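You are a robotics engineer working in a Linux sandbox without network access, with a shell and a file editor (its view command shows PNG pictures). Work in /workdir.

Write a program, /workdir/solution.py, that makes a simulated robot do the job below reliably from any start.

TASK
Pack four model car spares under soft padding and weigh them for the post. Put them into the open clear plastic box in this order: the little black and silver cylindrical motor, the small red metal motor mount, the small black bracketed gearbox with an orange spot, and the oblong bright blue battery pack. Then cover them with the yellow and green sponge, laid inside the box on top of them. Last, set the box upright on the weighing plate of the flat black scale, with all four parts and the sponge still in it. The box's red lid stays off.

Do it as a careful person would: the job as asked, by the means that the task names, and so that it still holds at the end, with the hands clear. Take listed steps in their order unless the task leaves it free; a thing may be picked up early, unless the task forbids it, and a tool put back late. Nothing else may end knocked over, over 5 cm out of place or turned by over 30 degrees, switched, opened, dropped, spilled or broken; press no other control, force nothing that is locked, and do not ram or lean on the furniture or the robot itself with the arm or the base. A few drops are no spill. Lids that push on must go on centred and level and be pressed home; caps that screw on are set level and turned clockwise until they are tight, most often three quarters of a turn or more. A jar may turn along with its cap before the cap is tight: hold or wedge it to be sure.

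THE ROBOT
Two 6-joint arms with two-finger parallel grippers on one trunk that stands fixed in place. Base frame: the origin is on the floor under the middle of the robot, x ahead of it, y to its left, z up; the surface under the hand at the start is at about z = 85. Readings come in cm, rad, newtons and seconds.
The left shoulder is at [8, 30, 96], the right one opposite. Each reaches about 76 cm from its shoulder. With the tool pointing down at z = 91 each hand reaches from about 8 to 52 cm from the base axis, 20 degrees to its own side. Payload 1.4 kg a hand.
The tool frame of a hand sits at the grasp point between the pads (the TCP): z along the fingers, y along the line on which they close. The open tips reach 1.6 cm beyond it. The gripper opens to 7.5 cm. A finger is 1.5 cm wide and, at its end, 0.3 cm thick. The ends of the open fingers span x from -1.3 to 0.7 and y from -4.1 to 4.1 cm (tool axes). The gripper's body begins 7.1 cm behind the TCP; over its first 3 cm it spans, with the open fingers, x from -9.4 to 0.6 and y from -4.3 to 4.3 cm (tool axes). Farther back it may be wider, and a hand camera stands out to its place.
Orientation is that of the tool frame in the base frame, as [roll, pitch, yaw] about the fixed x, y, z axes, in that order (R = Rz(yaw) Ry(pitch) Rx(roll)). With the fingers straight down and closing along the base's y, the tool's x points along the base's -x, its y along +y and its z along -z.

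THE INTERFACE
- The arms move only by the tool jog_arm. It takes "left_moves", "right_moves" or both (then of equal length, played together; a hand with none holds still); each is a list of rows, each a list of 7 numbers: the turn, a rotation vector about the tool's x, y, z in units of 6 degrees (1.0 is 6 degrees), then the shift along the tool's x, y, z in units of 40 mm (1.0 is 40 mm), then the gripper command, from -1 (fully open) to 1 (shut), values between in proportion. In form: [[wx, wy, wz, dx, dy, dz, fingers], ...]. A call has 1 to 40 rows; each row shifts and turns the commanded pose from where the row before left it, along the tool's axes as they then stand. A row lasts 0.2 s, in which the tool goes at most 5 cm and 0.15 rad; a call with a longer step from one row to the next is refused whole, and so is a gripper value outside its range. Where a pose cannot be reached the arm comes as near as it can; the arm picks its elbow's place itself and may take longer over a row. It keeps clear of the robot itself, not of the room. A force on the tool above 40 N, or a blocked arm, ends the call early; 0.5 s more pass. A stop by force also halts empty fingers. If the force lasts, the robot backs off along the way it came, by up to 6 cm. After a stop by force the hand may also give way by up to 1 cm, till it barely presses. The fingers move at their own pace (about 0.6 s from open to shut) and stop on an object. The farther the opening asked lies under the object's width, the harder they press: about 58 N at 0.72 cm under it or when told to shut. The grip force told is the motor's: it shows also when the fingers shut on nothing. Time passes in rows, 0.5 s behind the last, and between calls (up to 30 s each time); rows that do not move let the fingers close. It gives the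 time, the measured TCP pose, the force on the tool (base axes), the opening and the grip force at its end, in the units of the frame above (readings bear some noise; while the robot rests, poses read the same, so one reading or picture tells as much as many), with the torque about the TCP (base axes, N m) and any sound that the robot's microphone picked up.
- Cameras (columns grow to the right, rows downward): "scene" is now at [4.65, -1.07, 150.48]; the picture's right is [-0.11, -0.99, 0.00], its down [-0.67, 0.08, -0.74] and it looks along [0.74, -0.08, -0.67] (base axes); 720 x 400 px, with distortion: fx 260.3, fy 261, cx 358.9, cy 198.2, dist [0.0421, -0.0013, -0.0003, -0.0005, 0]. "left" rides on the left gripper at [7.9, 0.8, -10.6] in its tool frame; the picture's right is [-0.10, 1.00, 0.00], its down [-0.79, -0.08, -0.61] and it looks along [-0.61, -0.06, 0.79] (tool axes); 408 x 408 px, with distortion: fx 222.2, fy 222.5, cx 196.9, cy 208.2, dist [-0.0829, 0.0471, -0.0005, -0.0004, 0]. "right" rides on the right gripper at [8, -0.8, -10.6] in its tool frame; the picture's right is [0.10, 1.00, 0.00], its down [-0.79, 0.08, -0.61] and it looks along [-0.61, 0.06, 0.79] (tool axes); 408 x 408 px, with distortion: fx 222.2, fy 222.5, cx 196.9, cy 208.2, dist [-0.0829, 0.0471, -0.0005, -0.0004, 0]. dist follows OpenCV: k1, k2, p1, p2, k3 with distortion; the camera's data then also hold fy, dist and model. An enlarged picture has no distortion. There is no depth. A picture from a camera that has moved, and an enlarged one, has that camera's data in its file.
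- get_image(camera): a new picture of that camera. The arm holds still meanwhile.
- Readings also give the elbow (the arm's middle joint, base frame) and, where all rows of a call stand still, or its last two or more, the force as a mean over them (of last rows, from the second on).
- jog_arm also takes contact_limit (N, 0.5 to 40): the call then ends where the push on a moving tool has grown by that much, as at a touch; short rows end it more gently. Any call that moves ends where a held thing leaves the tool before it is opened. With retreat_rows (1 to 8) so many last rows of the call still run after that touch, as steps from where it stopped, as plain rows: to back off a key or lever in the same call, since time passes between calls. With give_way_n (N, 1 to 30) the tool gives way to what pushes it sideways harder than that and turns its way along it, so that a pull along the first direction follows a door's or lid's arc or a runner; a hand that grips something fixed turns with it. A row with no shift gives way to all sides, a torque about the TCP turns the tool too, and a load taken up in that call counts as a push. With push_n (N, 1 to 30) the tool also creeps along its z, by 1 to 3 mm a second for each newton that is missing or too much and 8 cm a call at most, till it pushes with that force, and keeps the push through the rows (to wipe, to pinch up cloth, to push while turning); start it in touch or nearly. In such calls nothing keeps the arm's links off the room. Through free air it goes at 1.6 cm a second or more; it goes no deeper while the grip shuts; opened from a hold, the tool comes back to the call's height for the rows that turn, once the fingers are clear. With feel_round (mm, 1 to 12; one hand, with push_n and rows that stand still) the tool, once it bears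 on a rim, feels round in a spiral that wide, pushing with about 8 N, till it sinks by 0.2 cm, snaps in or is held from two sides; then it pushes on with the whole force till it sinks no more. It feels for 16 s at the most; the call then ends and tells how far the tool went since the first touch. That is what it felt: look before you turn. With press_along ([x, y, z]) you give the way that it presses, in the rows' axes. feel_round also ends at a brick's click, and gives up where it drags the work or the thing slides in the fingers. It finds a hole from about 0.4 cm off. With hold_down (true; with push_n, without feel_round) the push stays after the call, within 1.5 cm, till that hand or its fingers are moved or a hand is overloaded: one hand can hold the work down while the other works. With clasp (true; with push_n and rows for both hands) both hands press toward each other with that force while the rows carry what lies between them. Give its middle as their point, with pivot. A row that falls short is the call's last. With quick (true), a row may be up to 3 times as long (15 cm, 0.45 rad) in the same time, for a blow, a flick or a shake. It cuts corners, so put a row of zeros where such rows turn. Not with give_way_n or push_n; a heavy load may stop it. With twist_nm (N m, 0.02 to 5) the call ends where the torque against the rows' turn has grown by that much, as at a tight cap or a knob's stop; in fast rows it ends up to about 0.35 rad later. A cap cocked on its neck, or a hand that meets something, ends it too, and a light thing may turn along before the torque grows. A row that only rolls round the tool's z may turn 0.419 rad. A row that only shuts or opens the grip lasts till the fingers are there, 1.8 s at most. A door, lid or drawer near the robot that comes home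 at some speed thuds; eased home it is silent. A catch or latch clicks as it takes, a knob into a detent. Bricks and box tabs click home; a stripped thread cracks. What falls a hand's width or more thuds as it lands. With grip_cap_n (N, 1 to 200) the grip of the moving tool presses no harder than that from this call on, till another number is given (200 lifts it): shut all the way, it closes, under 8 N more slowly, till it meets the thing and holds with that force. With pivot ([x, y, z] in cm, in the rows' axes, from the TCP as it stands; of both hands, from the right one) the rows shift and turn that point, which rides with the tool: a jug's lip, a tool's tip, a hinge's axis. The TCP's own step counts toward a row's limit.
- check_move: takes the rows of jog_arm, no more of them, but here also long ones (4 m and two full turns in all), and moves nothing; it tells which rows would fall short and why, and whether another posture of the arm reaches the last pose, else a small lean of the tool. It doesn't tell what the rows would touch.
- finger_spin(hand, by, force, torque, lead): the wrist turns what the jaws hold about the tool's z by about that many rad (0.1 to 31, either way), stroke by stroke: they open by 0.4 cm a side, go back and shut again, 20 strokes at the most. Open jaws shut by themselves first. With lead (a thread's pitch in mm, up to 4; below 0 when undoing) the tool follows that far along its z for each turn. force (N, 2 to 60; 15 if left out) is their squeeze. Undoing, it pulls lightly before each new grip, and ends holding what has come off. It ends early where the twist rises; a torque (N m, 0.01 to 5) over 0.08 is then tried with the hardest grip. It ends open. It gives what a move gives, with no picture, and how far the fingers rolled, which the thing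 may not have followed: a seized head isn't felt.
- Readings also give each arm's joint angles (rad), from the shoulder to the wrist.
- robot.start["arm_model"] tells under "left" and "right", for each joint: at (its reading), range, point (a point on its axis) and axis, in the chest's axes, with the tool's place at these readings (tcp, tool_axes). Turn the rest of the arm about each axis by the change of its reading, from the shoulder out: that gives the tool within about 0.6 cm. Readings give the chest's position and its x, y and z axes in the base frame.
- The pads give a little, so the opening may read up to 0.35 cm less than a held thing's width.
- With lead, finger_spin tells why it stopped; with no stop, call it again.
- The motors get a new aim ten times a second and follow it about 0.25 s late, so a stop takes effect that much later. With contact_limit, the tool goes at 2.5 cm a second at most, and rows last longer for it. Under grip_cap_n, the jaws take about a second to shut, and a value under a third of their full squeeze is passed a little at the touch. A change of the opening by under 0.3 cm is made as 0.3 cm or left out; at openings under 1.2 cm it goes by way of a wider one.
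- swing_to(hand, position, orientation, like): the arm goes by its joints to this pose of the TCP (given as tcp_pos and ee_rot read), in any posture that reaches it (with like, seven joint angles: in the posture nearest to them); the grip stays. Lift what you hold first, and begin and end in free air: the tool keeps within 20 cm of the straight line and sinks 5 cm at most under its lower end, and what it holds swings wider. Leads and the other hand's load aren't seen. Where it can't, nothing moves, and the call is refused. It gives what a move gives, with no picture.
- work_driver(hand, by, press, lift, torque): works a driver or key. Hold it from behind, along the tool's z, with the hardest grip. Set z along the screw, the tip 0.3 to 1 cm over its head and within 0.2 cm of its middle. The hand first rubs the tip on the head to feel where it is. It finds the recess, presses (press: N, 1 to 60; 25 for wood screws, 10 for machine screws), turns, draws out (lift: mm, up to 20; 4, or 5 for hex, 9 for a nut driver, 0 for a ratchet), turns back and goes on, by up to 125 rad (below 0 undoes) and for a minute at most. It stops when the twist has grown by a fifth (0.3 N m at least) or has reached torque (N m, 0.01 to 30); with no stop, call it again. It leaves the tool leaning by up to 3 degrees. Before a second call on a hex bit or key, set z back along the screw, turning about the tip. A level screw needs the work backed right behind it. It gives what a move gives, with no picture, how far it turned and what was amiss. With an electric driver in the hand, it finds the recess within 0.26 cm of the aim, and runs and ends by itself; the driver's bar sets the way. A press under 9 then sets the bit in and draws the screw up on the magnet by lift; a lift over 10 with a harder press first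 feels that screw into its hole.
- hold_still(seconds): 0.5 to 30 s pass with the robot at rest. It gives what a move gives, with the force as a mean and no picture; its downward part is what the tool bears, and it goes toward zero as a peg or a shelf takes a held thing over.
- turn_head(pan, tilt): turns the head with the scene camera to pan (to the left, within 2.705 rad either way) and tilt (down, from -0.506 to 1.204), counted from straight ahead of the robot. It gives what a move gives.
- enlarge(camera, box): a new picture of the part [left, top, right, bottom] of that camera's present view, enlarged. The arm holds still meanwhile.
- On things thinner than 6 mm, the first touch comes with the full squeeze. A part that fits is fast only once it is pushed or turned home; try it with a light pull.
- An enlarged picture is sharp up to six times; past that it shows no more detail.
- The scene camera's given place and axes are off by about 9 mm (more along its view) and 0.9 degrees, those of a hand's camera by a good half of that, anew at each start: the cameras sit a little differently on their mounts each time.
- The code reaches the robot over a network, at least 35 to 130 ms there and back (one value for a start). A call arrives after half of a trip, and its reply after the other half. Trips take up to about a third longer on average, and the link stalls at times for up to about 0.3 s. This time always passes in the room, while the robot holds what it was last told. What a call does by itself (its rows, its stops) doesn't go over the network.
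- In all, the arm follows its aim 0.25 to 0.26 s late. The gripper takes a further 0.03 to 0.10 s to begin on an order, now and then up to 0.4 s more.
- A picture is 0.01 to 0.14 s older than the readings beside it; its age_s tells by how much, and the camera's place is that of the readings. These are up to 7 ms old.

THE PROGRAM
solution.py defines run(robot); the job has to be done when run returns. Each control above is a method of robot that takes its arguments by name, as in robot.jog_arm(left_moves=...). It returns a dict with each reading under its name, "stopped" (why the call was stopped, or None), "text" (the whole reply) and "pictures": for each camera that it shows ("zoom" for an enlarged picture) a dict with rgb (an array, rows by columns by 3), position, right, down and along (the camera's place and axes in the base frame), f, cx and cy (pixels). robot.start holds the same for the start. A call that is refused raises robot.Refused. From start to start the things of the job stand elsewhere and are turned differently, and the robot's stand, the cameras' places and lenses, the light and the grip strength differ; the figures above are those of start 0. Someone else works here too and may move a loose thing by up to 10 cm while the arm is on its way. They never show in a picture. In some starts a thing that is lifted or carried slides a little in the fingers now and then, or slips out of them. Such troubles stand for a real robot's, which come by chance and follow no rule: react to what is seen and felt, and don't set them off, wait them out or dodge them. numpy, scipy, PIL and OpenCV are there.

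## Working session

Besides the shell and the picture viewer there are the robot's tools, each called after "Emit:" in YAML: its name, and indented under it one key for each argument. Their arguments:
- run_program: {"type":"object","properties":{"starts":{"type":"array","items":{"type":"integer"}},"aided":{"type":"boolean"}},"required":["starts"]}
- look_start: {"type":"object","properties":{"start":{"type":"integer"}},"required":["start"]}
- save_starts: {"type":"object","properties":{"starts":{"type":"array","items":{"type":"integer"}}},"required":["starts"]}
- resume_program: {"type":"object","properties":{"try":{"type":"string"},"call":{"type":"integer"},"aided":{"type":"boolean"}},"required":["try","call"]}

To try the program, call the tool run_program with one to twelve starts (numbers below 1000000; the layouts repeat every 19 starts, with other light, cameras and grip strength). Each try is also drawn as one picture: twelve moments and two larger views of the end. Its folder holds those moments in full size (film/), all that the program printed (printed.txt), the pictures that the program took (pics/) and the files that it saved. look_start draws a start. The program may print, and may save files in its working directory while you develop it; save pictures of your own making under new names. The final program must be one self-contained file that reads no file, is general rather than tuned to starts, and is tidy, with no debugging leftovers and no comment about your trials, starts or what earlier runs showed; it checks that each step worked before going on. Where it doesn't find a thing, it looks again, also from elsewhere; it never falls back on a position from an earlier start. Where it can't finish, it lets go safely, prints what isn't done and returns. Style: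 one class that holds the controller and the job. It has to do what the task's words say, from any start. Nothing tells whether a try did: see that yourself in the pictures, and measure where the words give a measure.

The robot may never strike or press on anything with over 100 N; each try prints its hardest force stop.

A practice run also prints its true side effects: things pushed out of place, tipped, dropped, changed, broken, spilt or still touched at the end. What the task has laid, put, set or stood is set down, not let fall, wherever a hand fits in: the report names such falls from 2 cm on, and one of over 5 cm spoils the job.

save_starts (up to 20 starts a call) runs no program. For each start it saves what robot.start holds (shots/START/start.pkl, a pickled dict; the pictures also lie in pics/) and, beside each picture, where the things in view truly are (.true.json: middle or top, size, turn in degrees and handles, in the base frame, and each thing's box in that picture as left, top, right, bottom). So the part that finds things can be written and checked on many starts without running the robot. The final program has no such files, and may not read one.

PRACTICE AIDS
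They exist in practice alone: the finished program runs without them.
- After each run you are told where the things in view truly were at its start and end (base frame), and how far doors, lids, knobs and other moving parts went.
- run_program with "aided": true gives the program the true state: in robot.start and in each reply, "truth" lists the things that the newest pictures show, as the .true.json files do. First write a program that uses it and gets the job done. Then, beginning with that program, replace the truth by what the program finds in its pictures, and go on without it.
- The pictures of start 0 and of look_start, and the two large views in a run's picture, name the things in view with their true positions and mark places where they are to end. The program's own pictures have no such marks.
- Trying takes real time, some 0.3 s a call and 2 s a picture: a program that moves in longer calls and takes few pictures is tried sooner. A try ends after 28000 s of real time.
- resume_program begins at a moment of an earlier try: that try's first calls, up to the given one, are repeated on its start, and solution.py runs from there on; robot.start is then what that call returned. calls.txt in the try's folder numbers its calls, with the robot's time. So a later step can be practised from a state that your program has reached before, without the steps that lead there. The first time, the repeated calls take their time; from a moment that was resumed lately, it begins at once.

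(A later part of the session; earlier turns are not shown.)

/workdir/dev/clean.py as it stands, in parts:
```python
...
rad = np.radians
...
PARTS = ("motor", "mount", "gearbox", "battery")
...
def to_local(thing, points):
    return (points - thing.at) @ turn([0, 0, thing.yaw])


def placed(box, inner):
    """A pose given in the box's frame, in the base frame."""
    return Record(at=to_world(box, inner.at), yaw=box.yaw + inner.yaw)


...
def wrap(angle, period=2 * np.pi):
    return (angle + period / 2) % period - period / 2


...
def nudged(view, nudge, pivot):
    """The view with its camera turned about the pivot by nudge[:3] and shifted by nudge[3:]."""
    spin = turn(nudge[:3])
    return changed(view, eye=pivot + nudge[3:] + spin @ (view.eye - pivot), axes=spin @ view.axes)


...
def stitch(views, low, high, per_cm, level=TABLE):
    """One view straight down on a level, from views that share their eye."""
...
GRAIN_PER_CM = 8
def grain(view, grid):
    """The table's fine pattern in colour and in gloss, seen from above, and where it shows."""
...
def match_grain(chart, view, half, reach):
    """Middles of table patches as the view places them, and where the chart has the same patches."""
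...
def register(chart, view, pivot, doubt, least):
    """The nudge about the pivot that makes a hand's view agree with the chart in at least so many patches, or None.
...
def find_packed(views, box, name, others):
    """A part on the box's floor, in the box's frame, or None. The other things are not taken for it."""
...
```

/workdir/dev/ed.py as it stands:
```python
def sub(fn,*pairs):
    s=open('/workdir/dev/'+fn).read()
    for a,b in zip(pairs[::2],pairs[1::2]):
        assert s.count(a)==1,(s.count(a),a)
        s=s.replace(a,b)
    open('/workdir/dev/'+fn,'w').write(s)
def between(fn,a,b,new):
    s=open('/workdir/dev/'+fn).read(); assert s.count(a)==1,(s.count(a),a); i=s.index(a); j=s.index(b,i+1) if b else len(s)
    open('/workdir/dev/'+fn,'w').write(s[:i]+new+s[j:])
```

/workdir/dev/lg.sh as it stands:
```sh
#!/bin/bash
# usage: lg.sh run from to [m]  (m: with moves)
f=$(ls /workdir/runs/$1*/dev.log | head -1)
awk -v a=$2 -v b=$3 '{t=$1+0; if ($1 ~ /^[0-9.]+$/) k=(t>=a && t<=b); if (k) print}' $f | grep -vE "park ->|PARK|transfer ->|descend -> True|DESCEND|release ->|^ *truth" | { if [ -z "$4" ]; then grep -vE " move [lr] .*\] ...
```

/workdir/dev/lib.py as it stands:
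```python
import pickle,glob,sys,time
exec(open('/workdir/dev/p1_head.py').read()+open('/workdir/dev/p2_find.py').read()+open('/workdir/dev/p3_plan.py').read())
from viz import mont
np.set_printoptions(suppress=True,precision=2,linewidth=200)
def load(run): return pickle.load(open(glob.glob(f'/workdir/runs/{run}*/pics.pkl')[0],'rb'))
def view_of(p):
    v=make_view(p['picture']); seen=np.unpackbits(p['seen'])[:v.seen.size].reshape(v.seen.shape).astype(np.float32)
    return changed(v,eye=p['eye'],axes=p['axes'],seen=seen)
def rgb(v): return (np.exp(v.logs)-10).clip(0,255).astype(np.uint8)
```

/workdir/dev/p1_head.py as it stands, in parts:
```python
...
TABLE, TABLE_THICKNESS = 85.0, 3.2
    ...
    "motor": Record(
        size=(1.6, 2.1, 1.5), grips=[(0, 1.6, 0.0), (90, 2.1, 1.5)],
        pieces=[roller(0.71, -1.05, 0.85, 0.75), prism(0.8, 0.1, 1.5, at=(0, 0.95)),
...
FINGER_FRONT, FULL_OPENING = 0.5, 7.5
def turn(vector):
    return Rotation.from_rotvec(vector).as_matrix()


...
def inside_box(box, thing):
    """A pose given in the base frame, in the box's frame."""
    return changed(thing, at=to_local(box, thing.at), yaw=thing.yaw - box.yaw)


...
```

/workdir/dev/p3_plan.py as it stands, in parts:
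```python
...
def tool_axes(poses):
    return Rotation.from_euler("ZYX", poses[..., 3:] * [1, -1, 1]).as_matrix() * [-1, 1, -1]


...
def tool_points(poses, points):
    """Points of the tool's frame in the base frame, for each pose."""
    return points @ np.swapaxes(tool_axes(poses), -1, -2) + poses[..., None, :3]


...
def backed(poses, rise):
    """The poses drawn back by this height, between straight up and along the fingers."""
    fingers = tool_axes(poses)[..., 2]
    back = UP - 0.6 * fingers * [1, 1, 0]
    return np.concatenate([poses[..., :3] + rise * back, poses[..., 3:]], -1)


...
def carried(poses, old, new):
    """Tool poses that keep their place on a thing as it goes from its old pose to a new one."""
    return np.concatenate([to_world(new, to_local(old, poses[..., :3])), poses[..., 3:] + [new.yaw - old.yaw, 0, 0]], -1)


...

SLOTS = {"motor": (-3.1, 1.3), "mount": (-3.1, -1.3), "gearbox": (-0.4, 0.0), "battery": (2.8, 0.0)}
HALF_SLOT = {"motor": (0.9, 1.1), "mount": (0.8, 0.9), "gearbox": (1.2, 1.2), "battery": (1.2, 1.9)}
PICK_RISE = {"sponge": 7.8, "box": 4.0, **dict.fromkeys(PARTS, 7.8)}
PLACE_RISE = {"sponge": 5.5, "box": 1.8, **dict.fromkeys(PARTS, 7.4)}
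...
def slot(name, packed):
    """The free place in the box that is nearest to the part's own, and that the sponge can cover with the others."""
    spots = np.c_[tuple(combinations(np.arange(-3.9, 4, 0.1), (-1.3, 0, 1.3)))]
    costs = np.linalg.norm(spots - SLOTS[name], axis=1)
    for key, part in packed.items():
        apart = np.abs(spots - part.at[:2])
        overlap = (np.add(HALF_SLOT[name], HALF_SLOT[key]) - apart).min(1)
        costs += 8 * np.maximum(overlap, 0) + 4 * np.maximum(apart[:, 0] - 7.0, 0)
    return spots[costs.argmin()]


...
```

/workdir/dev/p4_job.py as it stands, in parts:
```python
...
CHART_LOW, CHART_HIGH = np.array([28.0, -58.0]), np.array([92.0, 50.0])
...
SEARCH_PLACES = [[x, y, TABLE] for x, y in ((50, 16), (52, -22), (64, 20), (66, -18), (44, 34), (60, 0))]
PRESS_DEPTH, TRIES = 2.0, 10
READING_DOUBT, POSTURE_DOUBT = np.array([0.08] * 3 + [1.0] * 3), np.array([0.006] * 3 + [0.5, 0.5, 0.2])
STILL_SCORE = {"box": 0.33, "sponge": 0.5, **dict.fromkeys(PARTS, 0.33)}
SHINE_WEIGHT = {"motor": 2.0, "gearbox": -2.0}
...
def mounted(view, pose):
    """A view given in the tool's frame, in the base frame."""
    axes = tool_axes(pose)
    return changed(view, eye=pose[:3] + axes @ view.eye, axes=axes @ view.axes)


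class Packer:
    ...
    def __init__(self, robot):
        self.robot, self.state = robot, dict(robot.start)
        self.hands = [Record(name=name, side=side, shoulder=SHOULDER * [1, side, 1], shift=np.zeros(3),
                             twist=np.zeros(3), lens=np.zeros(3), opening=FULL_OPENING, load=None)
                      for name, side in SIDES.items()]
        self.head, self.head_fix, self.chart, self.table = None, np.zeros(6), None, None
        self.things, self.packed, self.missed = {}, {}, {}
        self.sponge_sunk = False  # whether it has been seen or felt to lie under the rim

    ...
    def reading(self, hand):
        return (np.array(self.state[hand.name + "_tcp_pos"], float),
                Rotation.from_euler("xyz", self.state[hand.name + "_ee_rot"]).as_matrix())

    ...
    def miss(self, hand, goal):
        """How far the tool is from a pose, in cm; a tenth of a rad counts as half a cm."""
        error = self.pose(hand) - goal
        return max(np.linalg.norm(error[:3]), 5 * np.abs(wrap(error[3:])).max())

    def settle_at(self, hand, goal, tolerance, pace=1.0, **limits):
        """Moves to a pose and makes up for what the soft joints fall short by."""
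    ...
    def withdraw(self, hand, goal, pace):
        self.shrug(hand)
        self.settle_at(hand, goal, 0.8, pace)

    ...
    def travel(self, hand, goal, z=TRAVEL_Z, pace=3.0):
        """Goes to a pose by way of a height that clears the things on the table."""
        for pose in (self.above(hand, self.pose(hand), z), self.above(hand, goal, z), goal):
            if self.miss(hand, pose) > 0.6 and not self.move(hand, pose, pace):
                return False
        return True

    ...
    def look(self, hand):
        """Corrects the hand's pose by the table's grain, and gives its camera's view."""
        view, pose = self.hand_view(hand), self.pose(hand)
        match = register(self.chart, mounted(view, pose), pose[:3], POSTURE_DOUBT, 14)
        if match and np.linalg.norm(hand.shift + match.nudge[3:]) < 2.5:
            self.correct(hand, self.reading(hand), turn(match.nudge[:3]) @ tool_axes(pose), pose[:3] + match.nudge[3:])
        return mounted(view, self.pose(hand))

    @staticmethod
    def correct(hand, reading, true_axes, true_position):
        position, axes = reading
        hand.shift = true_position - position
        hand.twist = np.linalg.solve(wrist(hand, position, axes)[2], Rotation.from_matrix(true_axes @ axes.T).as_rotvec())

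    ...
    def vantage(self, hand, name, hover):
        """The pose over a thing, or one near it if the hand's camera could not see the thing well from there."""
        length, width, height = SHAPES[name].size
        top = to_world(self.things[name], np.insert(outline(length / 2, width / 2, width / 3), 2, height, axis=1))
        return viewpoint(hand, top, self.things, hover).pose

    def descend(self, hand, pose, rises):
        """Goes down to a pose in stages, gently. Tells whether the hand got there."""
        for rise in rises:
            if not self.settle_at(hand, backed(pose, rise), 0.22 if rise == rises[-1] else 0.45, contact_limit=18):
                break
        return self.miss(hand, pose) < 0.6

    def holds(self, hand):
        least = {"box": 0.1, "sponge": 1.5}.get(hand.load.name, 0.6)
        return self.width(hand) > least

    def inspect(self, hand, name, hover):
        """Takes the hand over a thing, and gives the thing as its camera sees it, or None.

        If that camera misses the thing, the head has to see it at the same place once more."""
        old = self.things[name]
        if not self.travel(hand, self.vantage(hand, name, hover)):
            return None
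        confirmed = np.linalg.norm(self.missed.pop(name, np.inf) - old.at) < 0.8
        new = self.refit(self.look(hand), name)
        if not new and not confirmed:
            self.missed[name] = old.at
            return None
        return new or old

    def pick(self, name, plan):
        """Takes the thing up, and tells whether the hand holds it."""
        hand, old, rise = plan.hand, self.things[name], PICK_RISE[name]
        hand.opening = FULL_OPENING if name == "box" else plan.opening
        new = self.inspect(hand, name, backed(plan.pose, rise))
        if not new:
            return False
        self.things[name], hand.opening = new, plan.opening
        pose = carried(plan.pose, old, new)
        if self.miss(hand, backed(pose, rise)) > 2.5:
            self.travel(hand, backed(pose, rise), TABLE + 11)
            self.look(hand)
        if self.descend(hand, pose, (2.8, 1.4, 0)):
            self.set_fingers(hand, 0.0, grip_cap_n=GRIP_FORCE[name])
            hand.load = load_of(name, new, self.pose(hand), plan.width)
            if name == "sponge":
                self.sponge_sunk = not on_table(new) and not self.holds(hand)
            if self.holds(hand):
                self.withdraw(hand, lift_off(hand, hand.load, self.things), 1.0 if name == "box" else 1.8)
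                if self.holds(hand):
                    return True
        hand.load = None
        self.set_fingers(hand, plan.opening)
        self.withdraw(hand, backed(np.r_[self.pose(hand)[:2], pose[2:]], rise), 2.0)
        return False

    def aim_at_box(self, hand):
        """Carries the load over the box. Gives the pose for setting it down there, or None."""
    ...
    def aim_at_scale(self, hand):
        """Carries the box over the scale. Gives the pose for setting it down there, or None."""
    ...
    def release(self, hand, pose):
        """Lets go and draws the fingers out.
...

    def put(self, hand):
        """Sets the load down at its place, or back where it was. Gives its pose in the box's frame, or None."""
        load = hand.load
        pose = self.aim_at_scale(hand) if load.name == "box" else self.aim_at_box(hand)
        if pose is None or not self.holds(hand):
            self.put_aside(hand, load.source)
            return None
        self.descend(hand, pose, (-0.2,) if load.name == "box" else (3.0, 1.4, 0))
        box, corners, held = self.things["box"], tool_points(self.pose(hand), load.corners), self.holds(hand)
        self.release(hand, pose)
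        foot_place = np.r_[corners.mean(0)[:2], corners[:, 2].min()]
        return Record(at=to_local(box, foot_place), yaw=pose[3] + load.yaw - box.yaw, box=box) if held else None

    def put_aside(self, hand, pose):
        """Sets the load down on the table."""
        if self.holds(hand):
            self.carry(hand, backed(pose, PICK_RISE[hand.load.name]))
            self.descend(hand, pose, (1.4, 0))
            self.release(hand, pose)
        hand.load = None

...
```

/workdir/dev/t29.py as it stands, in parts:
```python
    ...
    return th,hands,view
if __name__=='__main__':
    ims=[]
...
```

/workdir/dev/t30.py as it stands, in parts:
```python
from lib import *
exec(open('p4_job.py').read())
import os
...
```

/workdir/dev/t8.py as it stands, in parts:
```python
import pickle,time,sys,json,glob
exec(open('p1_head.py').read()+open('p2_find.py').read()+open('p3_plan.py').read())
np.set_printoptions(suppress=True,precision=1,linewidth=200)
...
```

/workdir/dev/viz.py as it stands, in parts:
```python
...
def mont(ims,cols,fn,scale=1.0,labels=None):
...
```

View /tmp/a.png

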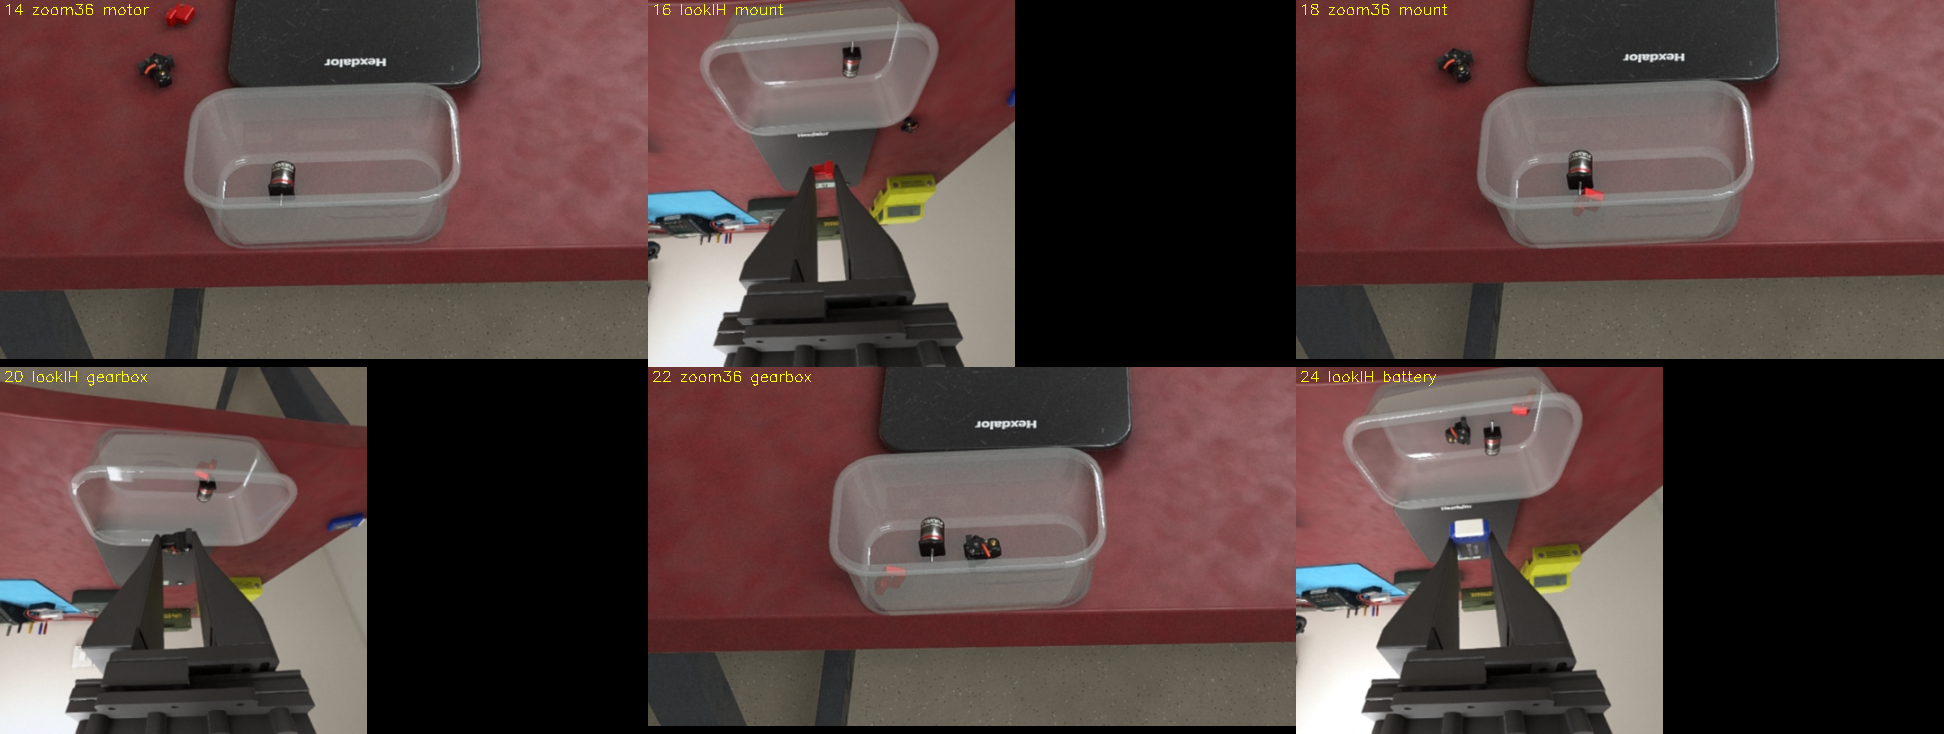

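```bash
cd /workdir/dev; for r in 58 86 128 44; do echo == $r; awk '/AIM_AT_SCALE/{k=1} k{print} /put ->/{if(k)exit}' ../runs/021_start$r/dev.log | grep -E "move|fingers|aim_at_scale ->" | sed -E 's/ +/ /g' | cut -c1-170; done; W=200 ./lg.sh 021_start128 372 470 | grep -E "plan_|view|register|pic|fit_box|refit|survey"
```

```text
== 58
 396.6 move l [67.82 12.76 93.62 | 365 50 -7] err [0.02 0.04 1.97] [ 1.8 1.2 -1.2] w0.78 F [-12. 3. -4.] 
 397.6 move l [67.82 12.76 93.62 | 365 50 -7] err [-0.02 0.12 0.44] [ 0.4 0.2 -0.6] w0.78 F [-4. 1. 0.] 
 397.6 aim_at_scale -> [68.65 12.70 91.82 | 365 50 -7]
 399.2 move l [68.74 12.69 91.62 | 365 50 -7] err [-0.76 0.08 0.46] [ 0. -1.1 0.1] w0.78 F [ 1. -1. 0.] stopped in row 2 (left hand): the force on the tool changed by as 
 400.6 fingers 2.0 {} -> w1.98 grip 0.1 pose [67.94 12.79 92.06 | 5 49 -7] F [-1. 0. -1.] 
 401.8 move l [68.03 12.76 94.06 | 6 51 -8] err [-0.03 0.01 -0.99] [-0.3 -0.6 0.4] w1.98 F [10. -4. 0.] 
 403.0 move l [66.57 12.85 96.32 | 365 50 -7] err [0.33 0.05 0.1 ] [ 0.3 0.1 -0.6] w1.98 F [ 3. -1. -1.] 
 404.9 fingers 7.5 {} -> w7.47 grip 0.1 pose [66.78 12.98 96.91 | 5 50 -8] F [ 6. -1. 2.] 
== 86
 403.1 move r [60.32 7.75 93.90 | 413 55 -9] err [-0.67 0.07 1.03] [-0.9 0.3 1. ] w0.99 F [-10. -6. -3.] 
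 404.0 move r [60.32 7.75 93.90 | 413 55 -9] err [ 0.17 0.01 -0.05] [-0.2 -0.1 0.3] w0.99 F [-14. -10. -4.] 
 404.0 aim_at_scale -> [60.98 8.35 92.10 | 413 55 -9]
 405.6 move r [61.05 8.42 91.90 | 413 55 -9] err [ 0.28 -0.19 1.12] [ 0.6 0.8 -0.8] w0.99 F [-7. -6. -0.] 
 406.7 move r [61.05 8.42 91.90 | 413 55 -9] err [0.45 0.09 1.02] [ 1.5 1.4 -2. ] w0.99 F [ 0. -0. 2.] 
 407.8 move r [61.05 8.42 91.90 | 413 55 -9] err [0.48 0.1 0.95] [ 1.6 1.5 -2.1] w0.97 F [3. 2. 4.] 
 409.9 fingers 2.0 {} -> w1.98 grip 0.0 pose [61.57 8.47 92.92 | 54 57 -11] F [1. 1. 0.] 
 411.1 move r [61.62 8.51 94.92 | 55 58 -12] err [-0.39 -0.01 -2.47] [-1.6 -2.5 2.2] w1.99 F [-4. -3. -2.] 
 412.4 move r [61.29 8.54 94.45 | 55 57 -11] err [-0.06 -0.09 -1.31] [-0.8 -1.2 1.2] w1.98 F [-0. -0. -2.] 
 413.7 move r [61.27 8.48 95.14 | 55 58 -11] err [0.02 0.08 0.37] [ 0.2 0.6 -0.3] w1.98 F [5. 3. 0.] 
 414.9 move r [59.33 6.85 96.60 | 413 55 -9] err [0.11 0.23 0.51] [ 0.9 0.9 -1. ] w1.98 F [8. 5. 2.] 
 416.8 fingers 7.5 {} -> w7.50 grip 0.1 pose [59.29 6.92 96.85 | 53 56 -9] F [ 1. -0. -1.] 
== 128
 561.0 move l [65.99 10.78 93.69 | 361 50 -7] err [-0.01 -0.11 1.73] [ 1.3 0.8 -0.9] w0.84 F [-9. 4. -4.] 
 562.2 move l [65.99 10.78 93.69 | 361 50 -7] err [ 0.06 -0.06 0.1 ] [-0.2 -0.2 0.2] w0.84 F [ 6. -3. 1.] 
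 562.2 aim_at_scale -> [66.81 10.67 91.89 | 361 50 -7]
 563.9 move l [66.90 10.66 91.69 | 361 50 -7] err [ 0.08 -0.2 0.62] [ 0.1 0.4 -0.4] w0.84 F [-12. 3. 0.] 
 564.8 move l [66.90 10.66 91.69 | 361 50 -7] err [ 0.52 -0.32 0.57] [ 0.8 1.7 -1.7] w0.83 F [ 6. -3. 2.] 
 565.8 move l [66.90 10.66 91.69 | 361 50 -7] err [ 0.38 -0.2 0.52] [ 0.6 1. -1.1] w0.83 F [ 1. -0. 1.] 
 567.5 fingers 2.0 {} -> w2.03 grip 0.0 pose [67.11 10.55 92.03 | 1 50 -8] F [-6. 2. -0.] 
 568.7 move l [67.20 10.52 94.03 | 2 52 -9] err [-0.11 0.08 -1.9 ] [-0.6 -1.7 1.1] w2.03 F [ 5. -2. -1.] 
 569.9 move l [67.18 10.57 94.13 | 2 52 -9] err [-0.08 0.12 0.07] [ 0.1 -0.1 0.2] w2.03 F [ 8. -3. 1.] 
 571.1 move l [64.75 10.96 96.39 | 361 50 -7] err [0.34 0.18 0.27] [ 0.5 1.1 -0.4] w2.03 F [11. -3. 1.] 
 573.0 fingers 7.5 {} -> w7.50 grip 0.0 pose [64.84 11.22 96.45 | 1 50 -7] F [ 3. -0. -1.] 
== 44
 344.1 move r [58.47 -12.79 93.84 | 357 30 5] err [0.04 0.13 1.52] [-0.7 1.4 0.8] w0.65 F [-14. -4. -6.] 
 345.0 move r [58.47 -12.79 93.84 | 357 30 5] err [0.06 0.08 0.25] [-0.1 -0.2 0.3] w0.65 F [-8. -2. -3.] 
 345.0 aim_at_scale -> [59.01 -12.72 92.04 | 357 30 5]
 346.6 move r [59.07 -12.71 91.84 | 357 30 5] err [0.11 0.05 0.5 ] [-0.2 0.4 0.3] w0.65 F [-2. -0. 1.] 
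 347.4 move r [59.07 -12.71 91.84 | 357 30 5] err [0.35 0.33 0.31] [-0.4 0.8 1.3] w0.65 F [4. 1. 3.] 
 348.2 move r [59.07 -12.71 91.84 | 357 30 5] err [0.25 0.25 0.3 ] [-0.4 0.7 1.1] w0.65 F [-3. -1. 0.] 
 349.8 fingers 2.0 {} -> w2.03 grip 0.1 pose [59.11 -12.64 91.87 | -3 30 6] F [-6. -2. -2.] 
 351.0 move r [59.21 -12.61 93.87 | -3 32 7] err [-0.25 -0.13 -1.74] [ 0.6 -1.9 -1.3] w2.03 F [-6. -3. -3.] 
 352.2 move r [59.07 -12.71 94.13 | -3 32 6] err [ 0.02 -0.1 0.12] [-0. 0.1 0.1] w2.03 F [-4. -1. -4.] 
 353.3 move r [57.66 -12.90 96.54 | 357 30 5] err [ 0.1 -0.12 0.43] [-0.1 1. 0.4] w2.03 F [-2. -2. -2.] 
 355.1 fingers 7.5 {} -> w7.49 grip 0.1 pose [57.78 -13.01 97.01 | -3 31 6] F [ 2. 0. -1.] 
 372.1 pic 32 zoom100
 372.1 fit_box 1.50 -> (51.77,-3.12 y-42 s0.65)
 372.1 fit_box 1.00 -> (51.77,-3.12 y-43 s0.65)
 372.1 survey box:(51.77,-3.12 y-43 s0.65) scale:(67.82,4.25 y46 s0.85) sponge:(65.07,-15.89 y66 s0.92) 
 372.1 plan_transfer sponge -> None
 372.1 plan_fetch -> <cost 9.5 [48.66 -5.82 90.31 | 314 35 6] left>
 372.1 viewpoint -> <cost 0.8 [47.55 -4.99 94.31 | 314 35 6] left>
 401.7 register -> None
 401.7 pic 33 lookl
 401.7 fit_box 2.50 -> (51.70,-2.48 y-43 s0.18)
 401.7 refit box MOVED
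 401.7 pick -> False
 410.8 pic 34 zoom100
 410.8 fit_box 1.50 -> (51.77,-3.12 y-43 s0.65)
 410.8 fit_box 1.00 -> (51.77,-3.12 y-42 s0.65)
 410.8 survey box:(51.77,-3.12 y-42 s0.65) scale:(67.82,4.25 y46 s0.85) sponge:(65.07,-15.89 y66 s0.92) 
 410.8 plan_transfer sponge -> None
 410.8 plan_fetch -> <cost 9.5 [48.69 -5.84 90.31 | 314 35 6] left>
 410.8 viewpoint -> <cost 0.8 [47.57 -5.03 94.31 | 314 35 6] left>
 439.3 register -> None
 439.3 pic 35 lookl
 439.3 fit_box 2.50 -> (50.62,-1.20 y-42 s0.19)
 439.3 refit box MOVED
 451.7 pick -> True
```

```bash
cd /workdir/dev; cat > t31.py <<'E'
from lib import *
import re,os
ims=[];tags=[]
for f in sorted(glob.glob('/workdir/runs/02[01]_*/dev.log')):
    L=open(f).read().split('\n'); P=None
    for i,l in enumerate(L):
        if 'register -> None' in l and 'pic' in L[i+1] and 'look' in L[i+1]:
            P=P or pickle.load(open(f.replace('dev.log','pics.pkl'),'rb')); k=int(L[i+1].split()[2])
            ims.append(P[k]['picture']['rgb']); tags.append(f.split('/')[3][4:]+' %d %s'%(k,P[k]['step']))
print(len(ims)); mont(ims,6,'/tmp/a.png',0.75,tags)
E
python t31.py
```

```text
15
```

View /tmp/a.png

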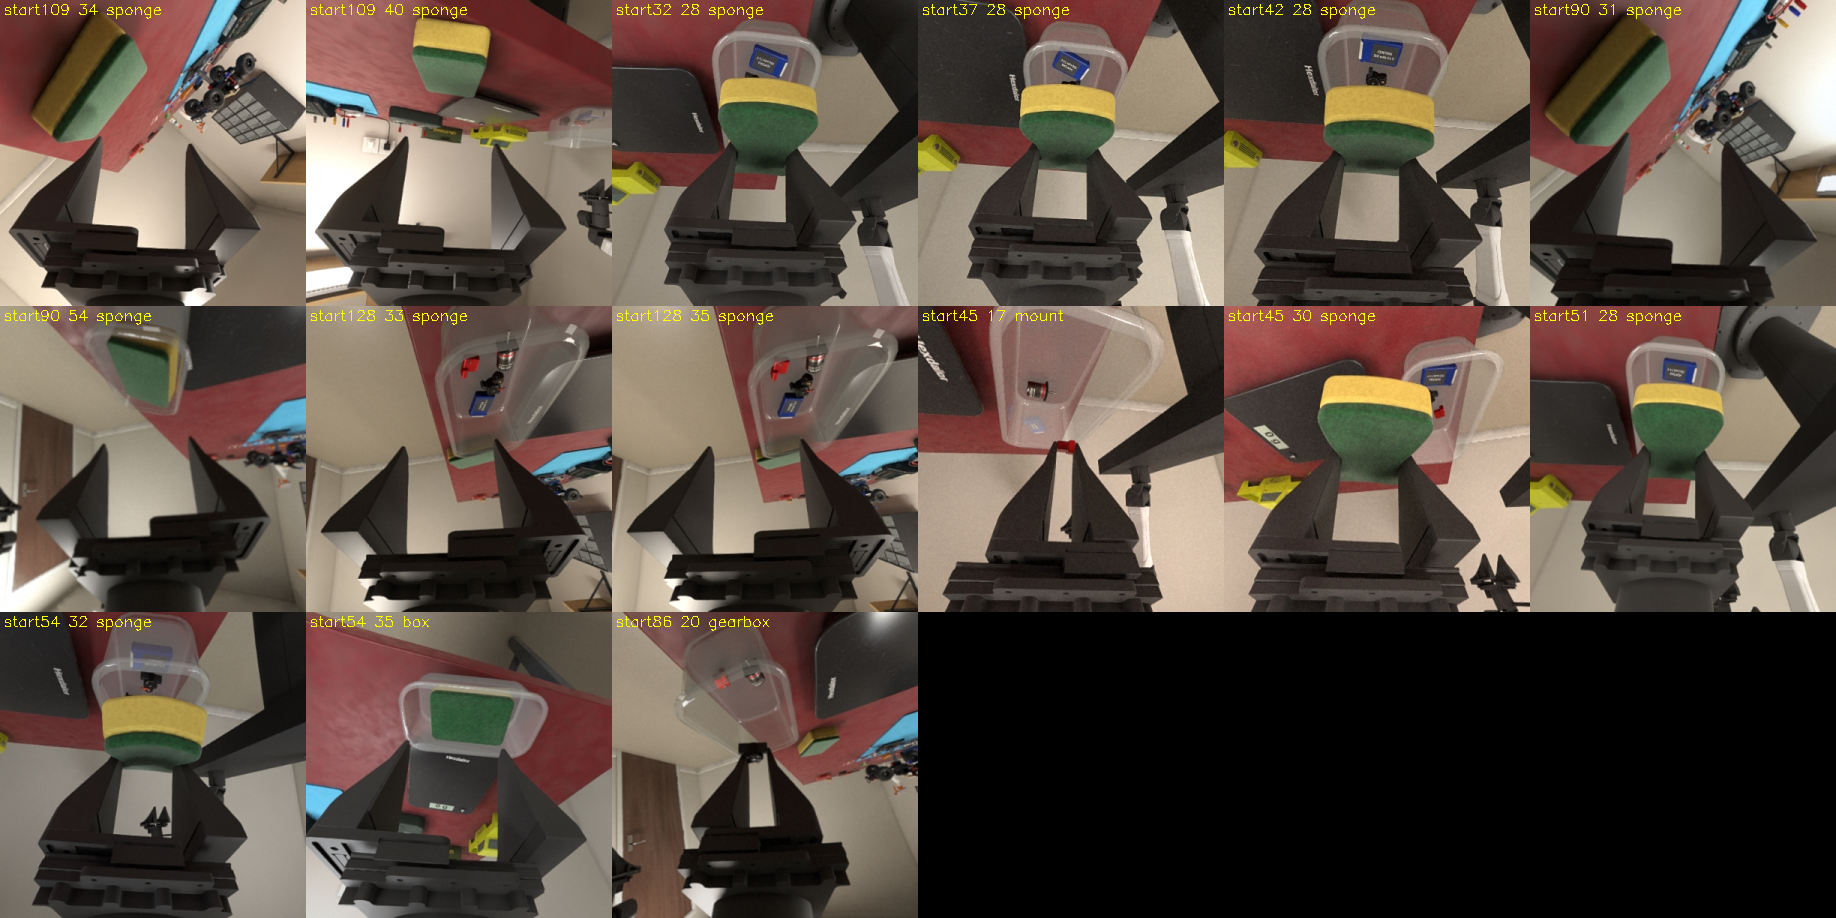

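```bash
cd /workdir/dev; cat > t32.py <<'E'
from lib import *
exec(open('p4_job.py').read())
import re
def chart_of(P,L):
    l=[x for x in L if ' head [' in x][0]; A=re.findall(r'\[([^][]*)\]',l); fix=np.r_[rad(np.array(A[0].split(),float)),np.array(A[1].split(),float)]
    tiles=[view_of(p) for p in P[:6]]; tiles=[nudged(t,fix,t.eye) for t in tiles]
    c=stitch(tiles,CHART_LOW,CHART_HIGH,GRAIN_PER_CM); c.pattern=grain(c,c.grid)[0]; return c
if __name__=='__main__':
  for f in sorted(glob.glob('/workdir/runs/02[01]_*/dev.log')):
    L=open(f).read().split('\n'); P=None
    for i,l in enumerate(L):
        if 'register -> None' in l and 'pic' in L[i+1] and 'look' in L[i+1]:
            if P is None: P=pickle.load(open(f.replace('dev.log','pics.pkl'),'rb')); c=chart_of(P,L)
            k=int(L[i+1].split()[2]); v=view_of(P[k]); tcp=v.eye+v.axes@np.array([-0.8,0.2,13.2])
            out=[]
            for d,least in ((POSTURE_DOUBT,14),(np.array([0.025]*3+[0.7,0.7,0.3]),14),(POSTURE_DOUBT,8)):
                m=register(c,v,tcp,d,least); out.append('n%d %s %s'%(len(m.rays),np.degrees(m.nudge[:3]).round(1),m.nudge[3:]) if m else '-')
            print(f.split('/')[3][4:],k,P[k]['step'],len(match_grain(c,v,2.5,1.77)[0]),' | '.join(out),flush=True)
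E
python t32.py
```

```text
start109 34 sponge 0 - | - | -
start109 40 sponge 18 - | - | -
start32 28 sponge 0 - | - | -
start37 28 sponge 8 - | - | n12 [-0.1  0.  -0.4] [ 0.47 -0.5   0.02]
start42 28 sponge 8 - | - | n17 [ 0.   0.3 -0.1] [ 0.54 -0.39  0.01]
start90 31 sponge 3 - | - | -
start90 54 sponge 9 - | - | -
start128 33 sponge 0 - | - | -
start128 35 sponge 0 - | - | -
start45 17 mount 6 - | - | -
start45 30 sponge 17 - | - | n12 [-0.  -0.  -0.1] [ 0.13 -0.37  0.01]
start51 28 sponge 2 - | - | -
start54 32 sponge 0 - | - | -
start54 35 box 14 - | n162 [-2.1 -0.7  0.1] [ 0.06 -1.18  0.07] | -
start86 20 gearbox 20 - | n18 [ 1.2  0.7 -0.1] [ 0.75 -0.48 -0.11] | -
```

```bash
cd /workdir/dev; cat > t33.py <<'E'
import re,glob,numpy as np
n=0
for f in sorted(glob.glob('/workdir/runs/0[12][0136]_*/dev.log')):
    if f.split('/')[3]<'013': continue
    on=False
    for l in open(f):
        if 'TRANSFER' in l: step=l.split()[2]
        if ' PICK ' in l: mode='pick'
        if ' PUT' in l: mode='put'
        if 'DESCEND' in l: on=True; seq=[]
        elif on and ' move ' in l:
            A=re.findall(r'\[([^][]*)\]',l); e=np.array(A[1].split(),float); a=np.array(A[2].split(),float)
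            seq.append((A[0],max(np.linalg.norm(e),5*np.radians(np.abs(a)).max()),'stopped' in l,e[2]))
        elif on and 'descend ->' in l:
            on=False; n+=1; stages={}
            for g,m,s,z in seq: stages.setdefault(g,[]).append((m,s))
            bad=False
            for g,ms in stages.items():
                before=9
                for m,s in ms:
                    if s or m>max(.6,.75*before): break
                    before=m
                if m>=0.6: bad=True
            if bad or 'False' in l: print(f.split('/')[3],step,mode,l.split()[0],l.split()[-1],' | '.join(' '.join('%.2f%s'%(m,'S'*s) for m,s in ms) for ms in stages.values()),'z%.2f'%seq[-1][3])
print(n)
E
python t33.py
```

```text
013_start21 box put 343.1 True 0.72 0.70 0.61 z0.55
013_start24 battery pick 223.5 True 0.79 0.67 0.11 | 0.72 0.38 | 0.60 0.16 z0.05
013_start24 sponge put 285.0 True 0.60 0.80 0.61 | 0.29 | 0.47 0.16 z0.14
013_start30 mount put 187.7 True 0.47 0.61 0.61 | 0.59 0.41 | 0.61 0.24 0.17 z-0.01
013_start71 mount put 209.3 True 0.68 0.76 0.84 | 0.81 0.37 | 0.39 0.31 0.20 z0.01
013_start71 battery put 334.1 False 4.68S z4.19
016_start32 gearbox pick 274.9 True 0.91 0.71 0.30 | 0.20 | 0.14 z0.07
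016_start35 battery pick 225.0 True 0.62 0.91 0.22 | 0.24 | 0.40 0.29 0.26 z0.19
016_start37 mount put 123.2 True 0.08 | 0.56 0.61 0.11 | 0.43 0.15 z-0.14
016_start37 box put 330.1 True 0.69 0.68 0.60 z0.38
016_start67 box put 416.9 False 0.86 0.96 0.89 z0.74
020_start109 mount put 143.6 False 1.76 0.34 | 0.21 | 0.85 0.69 0.69 z0.42
020_start109 sponge put 555.9 True 0.69 0.68 0.30 | 0.92 0.19 | 0.15 z-0.04
020_start109 box put 620.4 False 0.90 0.83 0.73 z0.60
020_start32 box put 351.6 True 0.73 0.60 0.44 z0.26
020_start37 gearbox put 183.2 True 1.29 0.17 | 0.46 0.61 0.51 | 1.03 0.47 0.11 z-0.09
020_start39 motor put 76.4 True 0.58 0.49 0.64 | 0.67 0.16 | 0.21 z0.15
020_start90 mount put 147.7 True 0.60 0.60 0.58 | 0.71 0.33 | 0.75 0.62 0.49 z0.24
020_start90 battery put 356.6 False 1.99 1.59 1.47 | 0.83S z-0.78
020_start90 sponge pick 690.2 True 0.45 0.15 | 0.66 0.36 | 0.47 0.62 0.56 z-0.55
020_start90 box put 737.0 True 1.28 1.21 0.56 z0.46
021_start128 box put 565.8 False 0.66 0.84 0.67 z0.52
021_start50 box put 345.7 True 0.62 0.61 0.48 z0.30
021_start54 box pick 428.7 False 0.79 0.14 | 1.05 0.95 0.88 | 2.91 2.55 2.40S z-2.24
021_start58 mount put 156.2 False 0.59 0.34 | 0.26 | 1.27 1.25 1.25 z1.03
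021_start58 sponge put 337.2 True 0.73 1.04 0.25 | 0.31 | 0.76 0.30 0.44 z-0.43
021_start58 box put 399.2 False 0.89S z0.46
021_start86 mount put 149.1 True 0.54 0.71 0.12 | 0.81 0.23 | 0.22 z-0.03
021_start86 sponge put 358.8 True 0.46 0.68 0.06 | 0.44 | 0.72 0.17 z0.17
021_start86 box put 407.8 False 1.17 1.12 1.07 z0.95
350
```

```bash
cd /workdir/dev; cat > t33.py <<'E'
import re,glob,numpy as np
n=0
for f in sorted(glob.glob('/workdir/runs/0[12][0136]_*/dev.log')):
    if f.split('/')[3]<'013': continue
    on=False
    for l in open(f):
        if 'TRANSFER' in l: step=l.split()[2]
        if ' PICK ' in l: mode='pick'
        if ' PUT' in l: mode='put'
        if 'DESCEND' in l: on=True; seq=[]
        elif on and ' move ' in l:
            A=re.findall(r'\[([^][]*)\]',l); e=np.array(A[1].split(),float); a=np.array(A[2].split(),float)
            seq.append((A[0],e[2],'stopped' in l))
        elif on and 'descend ->' in l:
            on=False; n+=1; stages={}
            for g,m,s in seq: stages.setdefault(g,[]).append((m,s))
            if any(m>0.5 for ms in stages.values() for m,s in ms[1:]): print(f.split('/')[3],step,mode,l.split()[0],l.split()[-1],' | '.join(' '.join('%.2f%s'%(m,'S'*s) for m,s in ms) for ms in stages.values()))
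print(n)
E
python t33.py
```

```text
013_start21 battery put 251.4 True 0.63 0.56 0.05 | 0.41 -0.52 -0.34 | 1.00 -0.14
013_start21 box put 343.1 True 0.66 0.63 0.55
016_start32 gearbox pick 274.9 True 0.87 0.66 -0.29 | 0.11 | 0.07
016_start35 battery pick 225.0 True 0.60 0.89 0.22 | -0.10 | 0.34 0.20 0.19
016_start37 box put 330.1 True 0.69 0.60 0.38
016_start67 box put 416.9 False 0.83 0.84 0.74
020_start109 box put 620.4 False 0.84 0.73 0.60
020_start32 battery put 249.9 True 0.73 0.54 0.27 | -0.10 | 0.03
020_start90 battery put 356.6 False 1.90 1.49 1.37 | -0.78S
020_start90 box put 737.0 True 1.09 1.06 0.46
021_start128 box put 565.8 False 0.62 0.57 0.52
021_start51 gearbox pick 188.5 True 1.22 0.60 -0.22 | -0.16 | 0.00 -0.01 -0.02
021_start54 box pick 428.7 False 0.74 -0.12 | 1.05 0.94 0.87 | 2.21 1.69 -2.24S
021_start58 mount put 156.2 False 0.58 -0.31 | 0.26 | 1.12 1.06 1.03
021_start86 box put 407.8 False 1.12 1.02 0.95
350
```

```bash
cd /workdir/dev; python - <<'E'
from ed import *
sub('p1_head.py',"size=(1.6, 2.1, 1.5), grips","size=(1.6, 3.2, 1.5), grips")
sub('p3_plan.py',
'''SLOTS = {"motor": (-3.1, 1.3), "mount": (-3.1, -1.3), "gearbox": (-0.4, 0.0), "battery": (2.8, 0.0)}
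HALF_SLOT = {"motor": (0.9, 1.1), "mount": (0.8, 0.9), "gearbox": (1.2, 1.2), "battery": (1.2, 1.9)}''',
'''SLOTS = {"motor": (-3.3, 0.5), "mount": (-0.3, 1.9), "gearbox": (-0.1, -0.8), "battery": (3.2, 0.0)}
HALF_SLOT = {"motor": (1.0, 1.7), "mount": (1.0, 1.1), "gearbox": (1.4, 1.3), "battery": (1.4, 1.9)}''',
'''np.arange(-3.9, 4, 0.1), (-1.3, 0, 1.3)))]''','''np.arange(-3.9, 4, 0.1), np.arange(-1.2, 3.1 - HALF_SLOT[name][1], 0.1)))]''')
sub('p4_job.py',
'''READING_DOUBT, POSTURE_DOUBT = np.array([0.08] * 3 + [1.0] * 3), np.array([0.006] * 3 + [0.5, 0.5, 0.2])
''','''READING_DOUBT = np.array([0.08] * 3 + [1.0] * 3)
POSTURE_DOUBTS = np.array([[0.006] * 3 + [0.5, 0.5, 0.2], [0.025] * 3 + [0.7, 0.7, 0.3]])
''',
'''        match = register(self.chart, mounted(view, pose), pose[:3], POSTURE_DOUBT, 14)
        if match and np.linalg.norm(hand.shift + match.nudge[3:]) < 2.5:
            self.correct(hand, self.reading(hand), turn(match.nudge[:3]) @ tool_axes(pose), pose[:3] + match.nudge[3:])
        return mounted(view, self.pose(hand))
''','''        for doubt in POSTURE_DOUBTS:
            match = register(self.chart, mounted(view, pose), pose[:3], doubt, 14)
            hand.matched = match and np.linalg.norm(hand.shift + match.nudge[3:]) < 2.5
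            if hand.matched:
                spin, shift = turn(match.nudge[:3]), match.nudge[3:]
                self.correct(hand, self.reading(hand), spin @ tool_axes(pose), pose[:3] + shift)
                break
        return mounted(view, self.pose(hand))
''',
'''lens=np.zeros(3), opening=FULL_OPENING, load=None)''','''lens=np.zeros(3), matched=False, opening=FULL_OPENING, load=None)''',
'''        """Goes down to a pose in stages, gently. Tells whether the hand got there."""
        for rise in rises:
            if not self.settle_at(hand, backed(pose, rise), 0.22 if rise == rises[-1] else 0.45, contact_limit=18):
                break
''','''        """Goes down to a pose in stages, gently, till something bears the hand. Tells whether it got there."""
        for rise in rises:
            ran = self.settle_at(hand, backed(pose, rise), 0.22 if rise == rises[-1] else 0.45, contact_limit=18)
            if not ran or self.pose(hand)[2] > pose[2] + rise + 0.7:
                break
''',
'''        if not self.travel(hand, self.vantage(hand, name, hover)):
            return None
        confirmed = np.linalg.norm(self.missed.pop(name, np.inf) - old.at) < 0.8
''','''        confirmed = np.linalg.norm(self.missed.pop(name, np.inf) - old.at) < 0.8
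        if not self.travel(hand, self.vantage(hand, name, None if confirmed else hover)):
            return None
''',
'''        new = self.inspect(hand, name, backed(plan.pose, rise))
        if not new:
            return False
        self.things[name], hand.opening = new, plan.opening
        pose = carried(plan.pose, old, new)
        if self.miss(hand, backed(pose, rise)) > 2.5:
            self.travel(hand, backed(pose, rise), TABLE + 11)
            self.look(hand)
''','''        new = self.inspect(hand, name, backed(plan.pose, LOOK_RISE))
        if not new:
            return False
        hand.opening, hover, matched = plan.opening, backed(carried(plan.pose, old, new), rise), hand.matched
        if self.miss(hand, hover) > 2.5:
            self.travel(hand, hover, TABLE + 11)
            self.look(hand)
            if hand.matched and not matched:  # the hand's first sighting was off by what has now been corrected
                new = old
        self.things[name], pose = new, carried(plan.pose, old, new)
''',
'''PRESS_DEPTH, TRIES = 2.0, 10''','''LOOK_RISE, PRESS_DEPTH, TRIES = 7.8, 2.0, 10''')
between('p4_job.py','    def put(self, hand):','    def put_aside','''    def put(self, hand):
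        """Sets the load down at its place, or back where it was. Gives its pose in the box's frame, or None."""
        load = hand.load
        for fall in (1.1, 1.4, 1.8):  # how far over its place it may be held up
            pose = self.aim_at_scale(hand) if load.name == "box" else self.aim_at_box(hand)
            if pose is None or not self.holds(hand):
                break
            self.descend(hand, pose, (-0.2,) if load.name == "box" else (3.0, 1.4, 0))
            box, now, held = self.things["box"], self.pose(hand), self.holds(hand)
            if now[2] < pose[2] + fall or not held:
                self.release(hand, pose)
                corners = tool_points(now, load.corners)
                laid = Record(at=np.r_[corners.mean(0)[:2], corners[:, 2].min()], yaw=now[3] + load.yaw, box=box)
                return inside_box(box, laid) if held else None
            self.withdraw(hand, backed(pose, PLACE_RISE[load.name]), 1.2)
        self.put_aside(hand, load.source)
        return None

''')
E
sed -n '/def is_placed/,/# ---- handling/p' p4_job.py
```

```text
    def is_placed(self, name, laid=None):
        """Tells whether the head sees the thing where it belongs, and notes what is packed.

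        A part that is hidden by the rim counts as packed if it was laid there and the box has stayed."""
        box = self.things.get("box")
        if name == "box":
            scale = self.things.get("scale")
            return bool(box and scale and np.linalg.norm(to_local(scale, box.at)[:2] - [PLATE_OFFSET, 0]) < 2.2)
        self.packed.pop(name, None)
        if not box or name in self.things and not laid:
            return False
        views = [self.zoom(box.at + 2 * UP, 36)]
        if name == "sponge":
            thing = find_cover(views, box, SPONGE_TOP)
            self.sponge_sunk = thing and (self.sponge_sunk or lies_flat(thing))
            if thing and not self.sponge_sunk:
                self.things[name], thing = placed(box, find_cover(views, box, PERCHED_TOP) or thing), None
        else:
            others = {key: placed(box, self.packed[key]) if key in self.packed else self.things[key]
                      for key in PARTS if key != name and key in {**self.packed, **self.things}}
            thing = find_packed(views, box, name, others)
            if not thing and laid and name not in self.things and np.linalg.norm(laid.box.at - box.at) < 1.5:
                thing = laid
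        if thing:
            self.packed[name] = thing
            self.things.pop(name, None)
        return bool(thing)

    # ---- handling
```

```bash
cd /workdir/dev; cat t25.py; cat > t34.py <<'E'
from lib import *
import os
N={'motor': 'brushless motor', 'mount': 'motor mount', 'gearbox': 'small bracketed gearbox', 'battery': 'small battery pack'}
errs={k:[] for k in N}
for d in sorted(glob.glob('/workdir/runs/0[12][0136]_*')):
    if os.path.basename(d)<'016' or not os.path.exists(d+'/pics.pkl'): continue
    P=pickle.load(open(d+'/pics.pkl','rb')); out=[]
    for i,p in enumerate(P):
        if p['tag']!='zoom36' or p['step'] not in PARTS or not p['packed']: continue
        nxt=P[i+1]['packed']; box=p['things']['box']; tb=p['truth']['food box']; tbox=Record(at=np.array(tb['centre'],float),yaw=box.yaw+wrap(rad(tb['yaw'])-box.yaw,np.pi))
        v=[view_of(p)]; packed=dict(nxt)
        for key in list(p['packed']):
            if key not in packed: continue
            others={k:placed(box,q) for k,q in packed.items() if k!=key}; others.update({k:q for k,q in p['things'].items() if k in PARTS and k not in packed})
            new=find_packed(v,box,key,others); t=to_local(tbox,np.array(p['truth'][N[key]]['centre']))[:2]
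            e0=np.linalg.norm(packed[key].at[:2]-t); e1=np.linalg.norm(new.at[:2]-t) if new else e0
            errs[key].append((e0,e1))
            if abs(e0-e1)>0.3: out.append('%d %s %.1f->%.1f s%.2f'%(i,key,e0,e1,new.score))
    print(os.path.basename(d),out,flush=True)
for k,e in errs.items():
    if e: print(k,np.mean(e,0),np.max(e,0))
E
timeout 550 python t34.py
```

```text
from lib import *
N={'motor': 'brushless motor', 'mount': 'motor mount', 'gearbox': 'small bracketed gearbox', 'battery': 'small battery pack','sponge':'sponge'}
for d in sorted(glob.glob('/workdir/runs/%s*/pics.pkl'%sys.argv[1])):
    run=d.split('/')[3]; P=load(run)
    Z=[p for p in P if p['step']=='sponge' and p['tag']=='zoom36']
    B=[p for p in P if p['step']=='battery' and p['tag']=='zoom36']
    if not Z or not B or 'food box' not in Z[0]['truth']: continue
    o=run
    for p,names in ((B[-1],PARTS),(Z[0],['sponge'])):
        t=p['truth']; b=t['food box']; yaw=p['things']['box'].yaw; yaw+=wrap(rad(b['yaw'])-yaw,np.pi/2); box=Record(at=np.r_[b['centre'][:2],85],yaw=yaw)
        for n in names:
            l=to_local(box,np.array(t[N[n]]['centre'])); o+=' %s(%5.2f %5.2f %.2f)'%(n[:3],*l)
    print(o)
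016_start32 []
016_start35 []
016_start36 []
016_start37 []
016_start42 []
016_start47 []
016_start67 []
016_start90 []
020_start109 ['18 motor 1.2->0.1 s0.69', '25 motor 1.2->0.1 s0.69', '33 motor 1.2->0.0 s0.63', '33 gearbox 0.5->0.1 s0.73']
020_start32 []
020_start37 []
020_start39 ['18 motor 0.5->0.1 s0.68', '22 motor 0.5->0.2 s0.67', '26 motor 0.5->0.1 s0.67']
020_start42 []
020_start90 ['18 motor 0.7->0.2 s0.58', '22 motor 0.7->0.3 s0.58', '30 motor 0.7->0.2 s0.50']
021_start128 []
021_start44 []
021_start45 ['19 motor 0.6->0.1 s0.66', '24 motor 0.6->0.1 s0.65', '28 motor 0.5->0.1 s0.62']
021_start50 []
021_start51 ['26 gearbox 0.2->0.6 s0.74']
021_start54 ['21 motor 0.6->0.2 s0.79', '25 motor 0.6->0.2 s0.79', '29 motor 0.6->0.2 s0.78']
021_start58 ['22 mount 3.2->0.2 s0.53', '26 mount 3.2->0.3 s0.54']
021_start86 ['18 motor 0.8->0.3 s0.73', '22 motor 0.8->0.1 s0.73', '26 motor 0.8->0.2 s0.73']
motor [0.35 0.18] [1.23 0.57]
mount [0.39 0.23] [3.16 0.5 ]
gearbox [0.21 0.24] [0.54 0.56]
```

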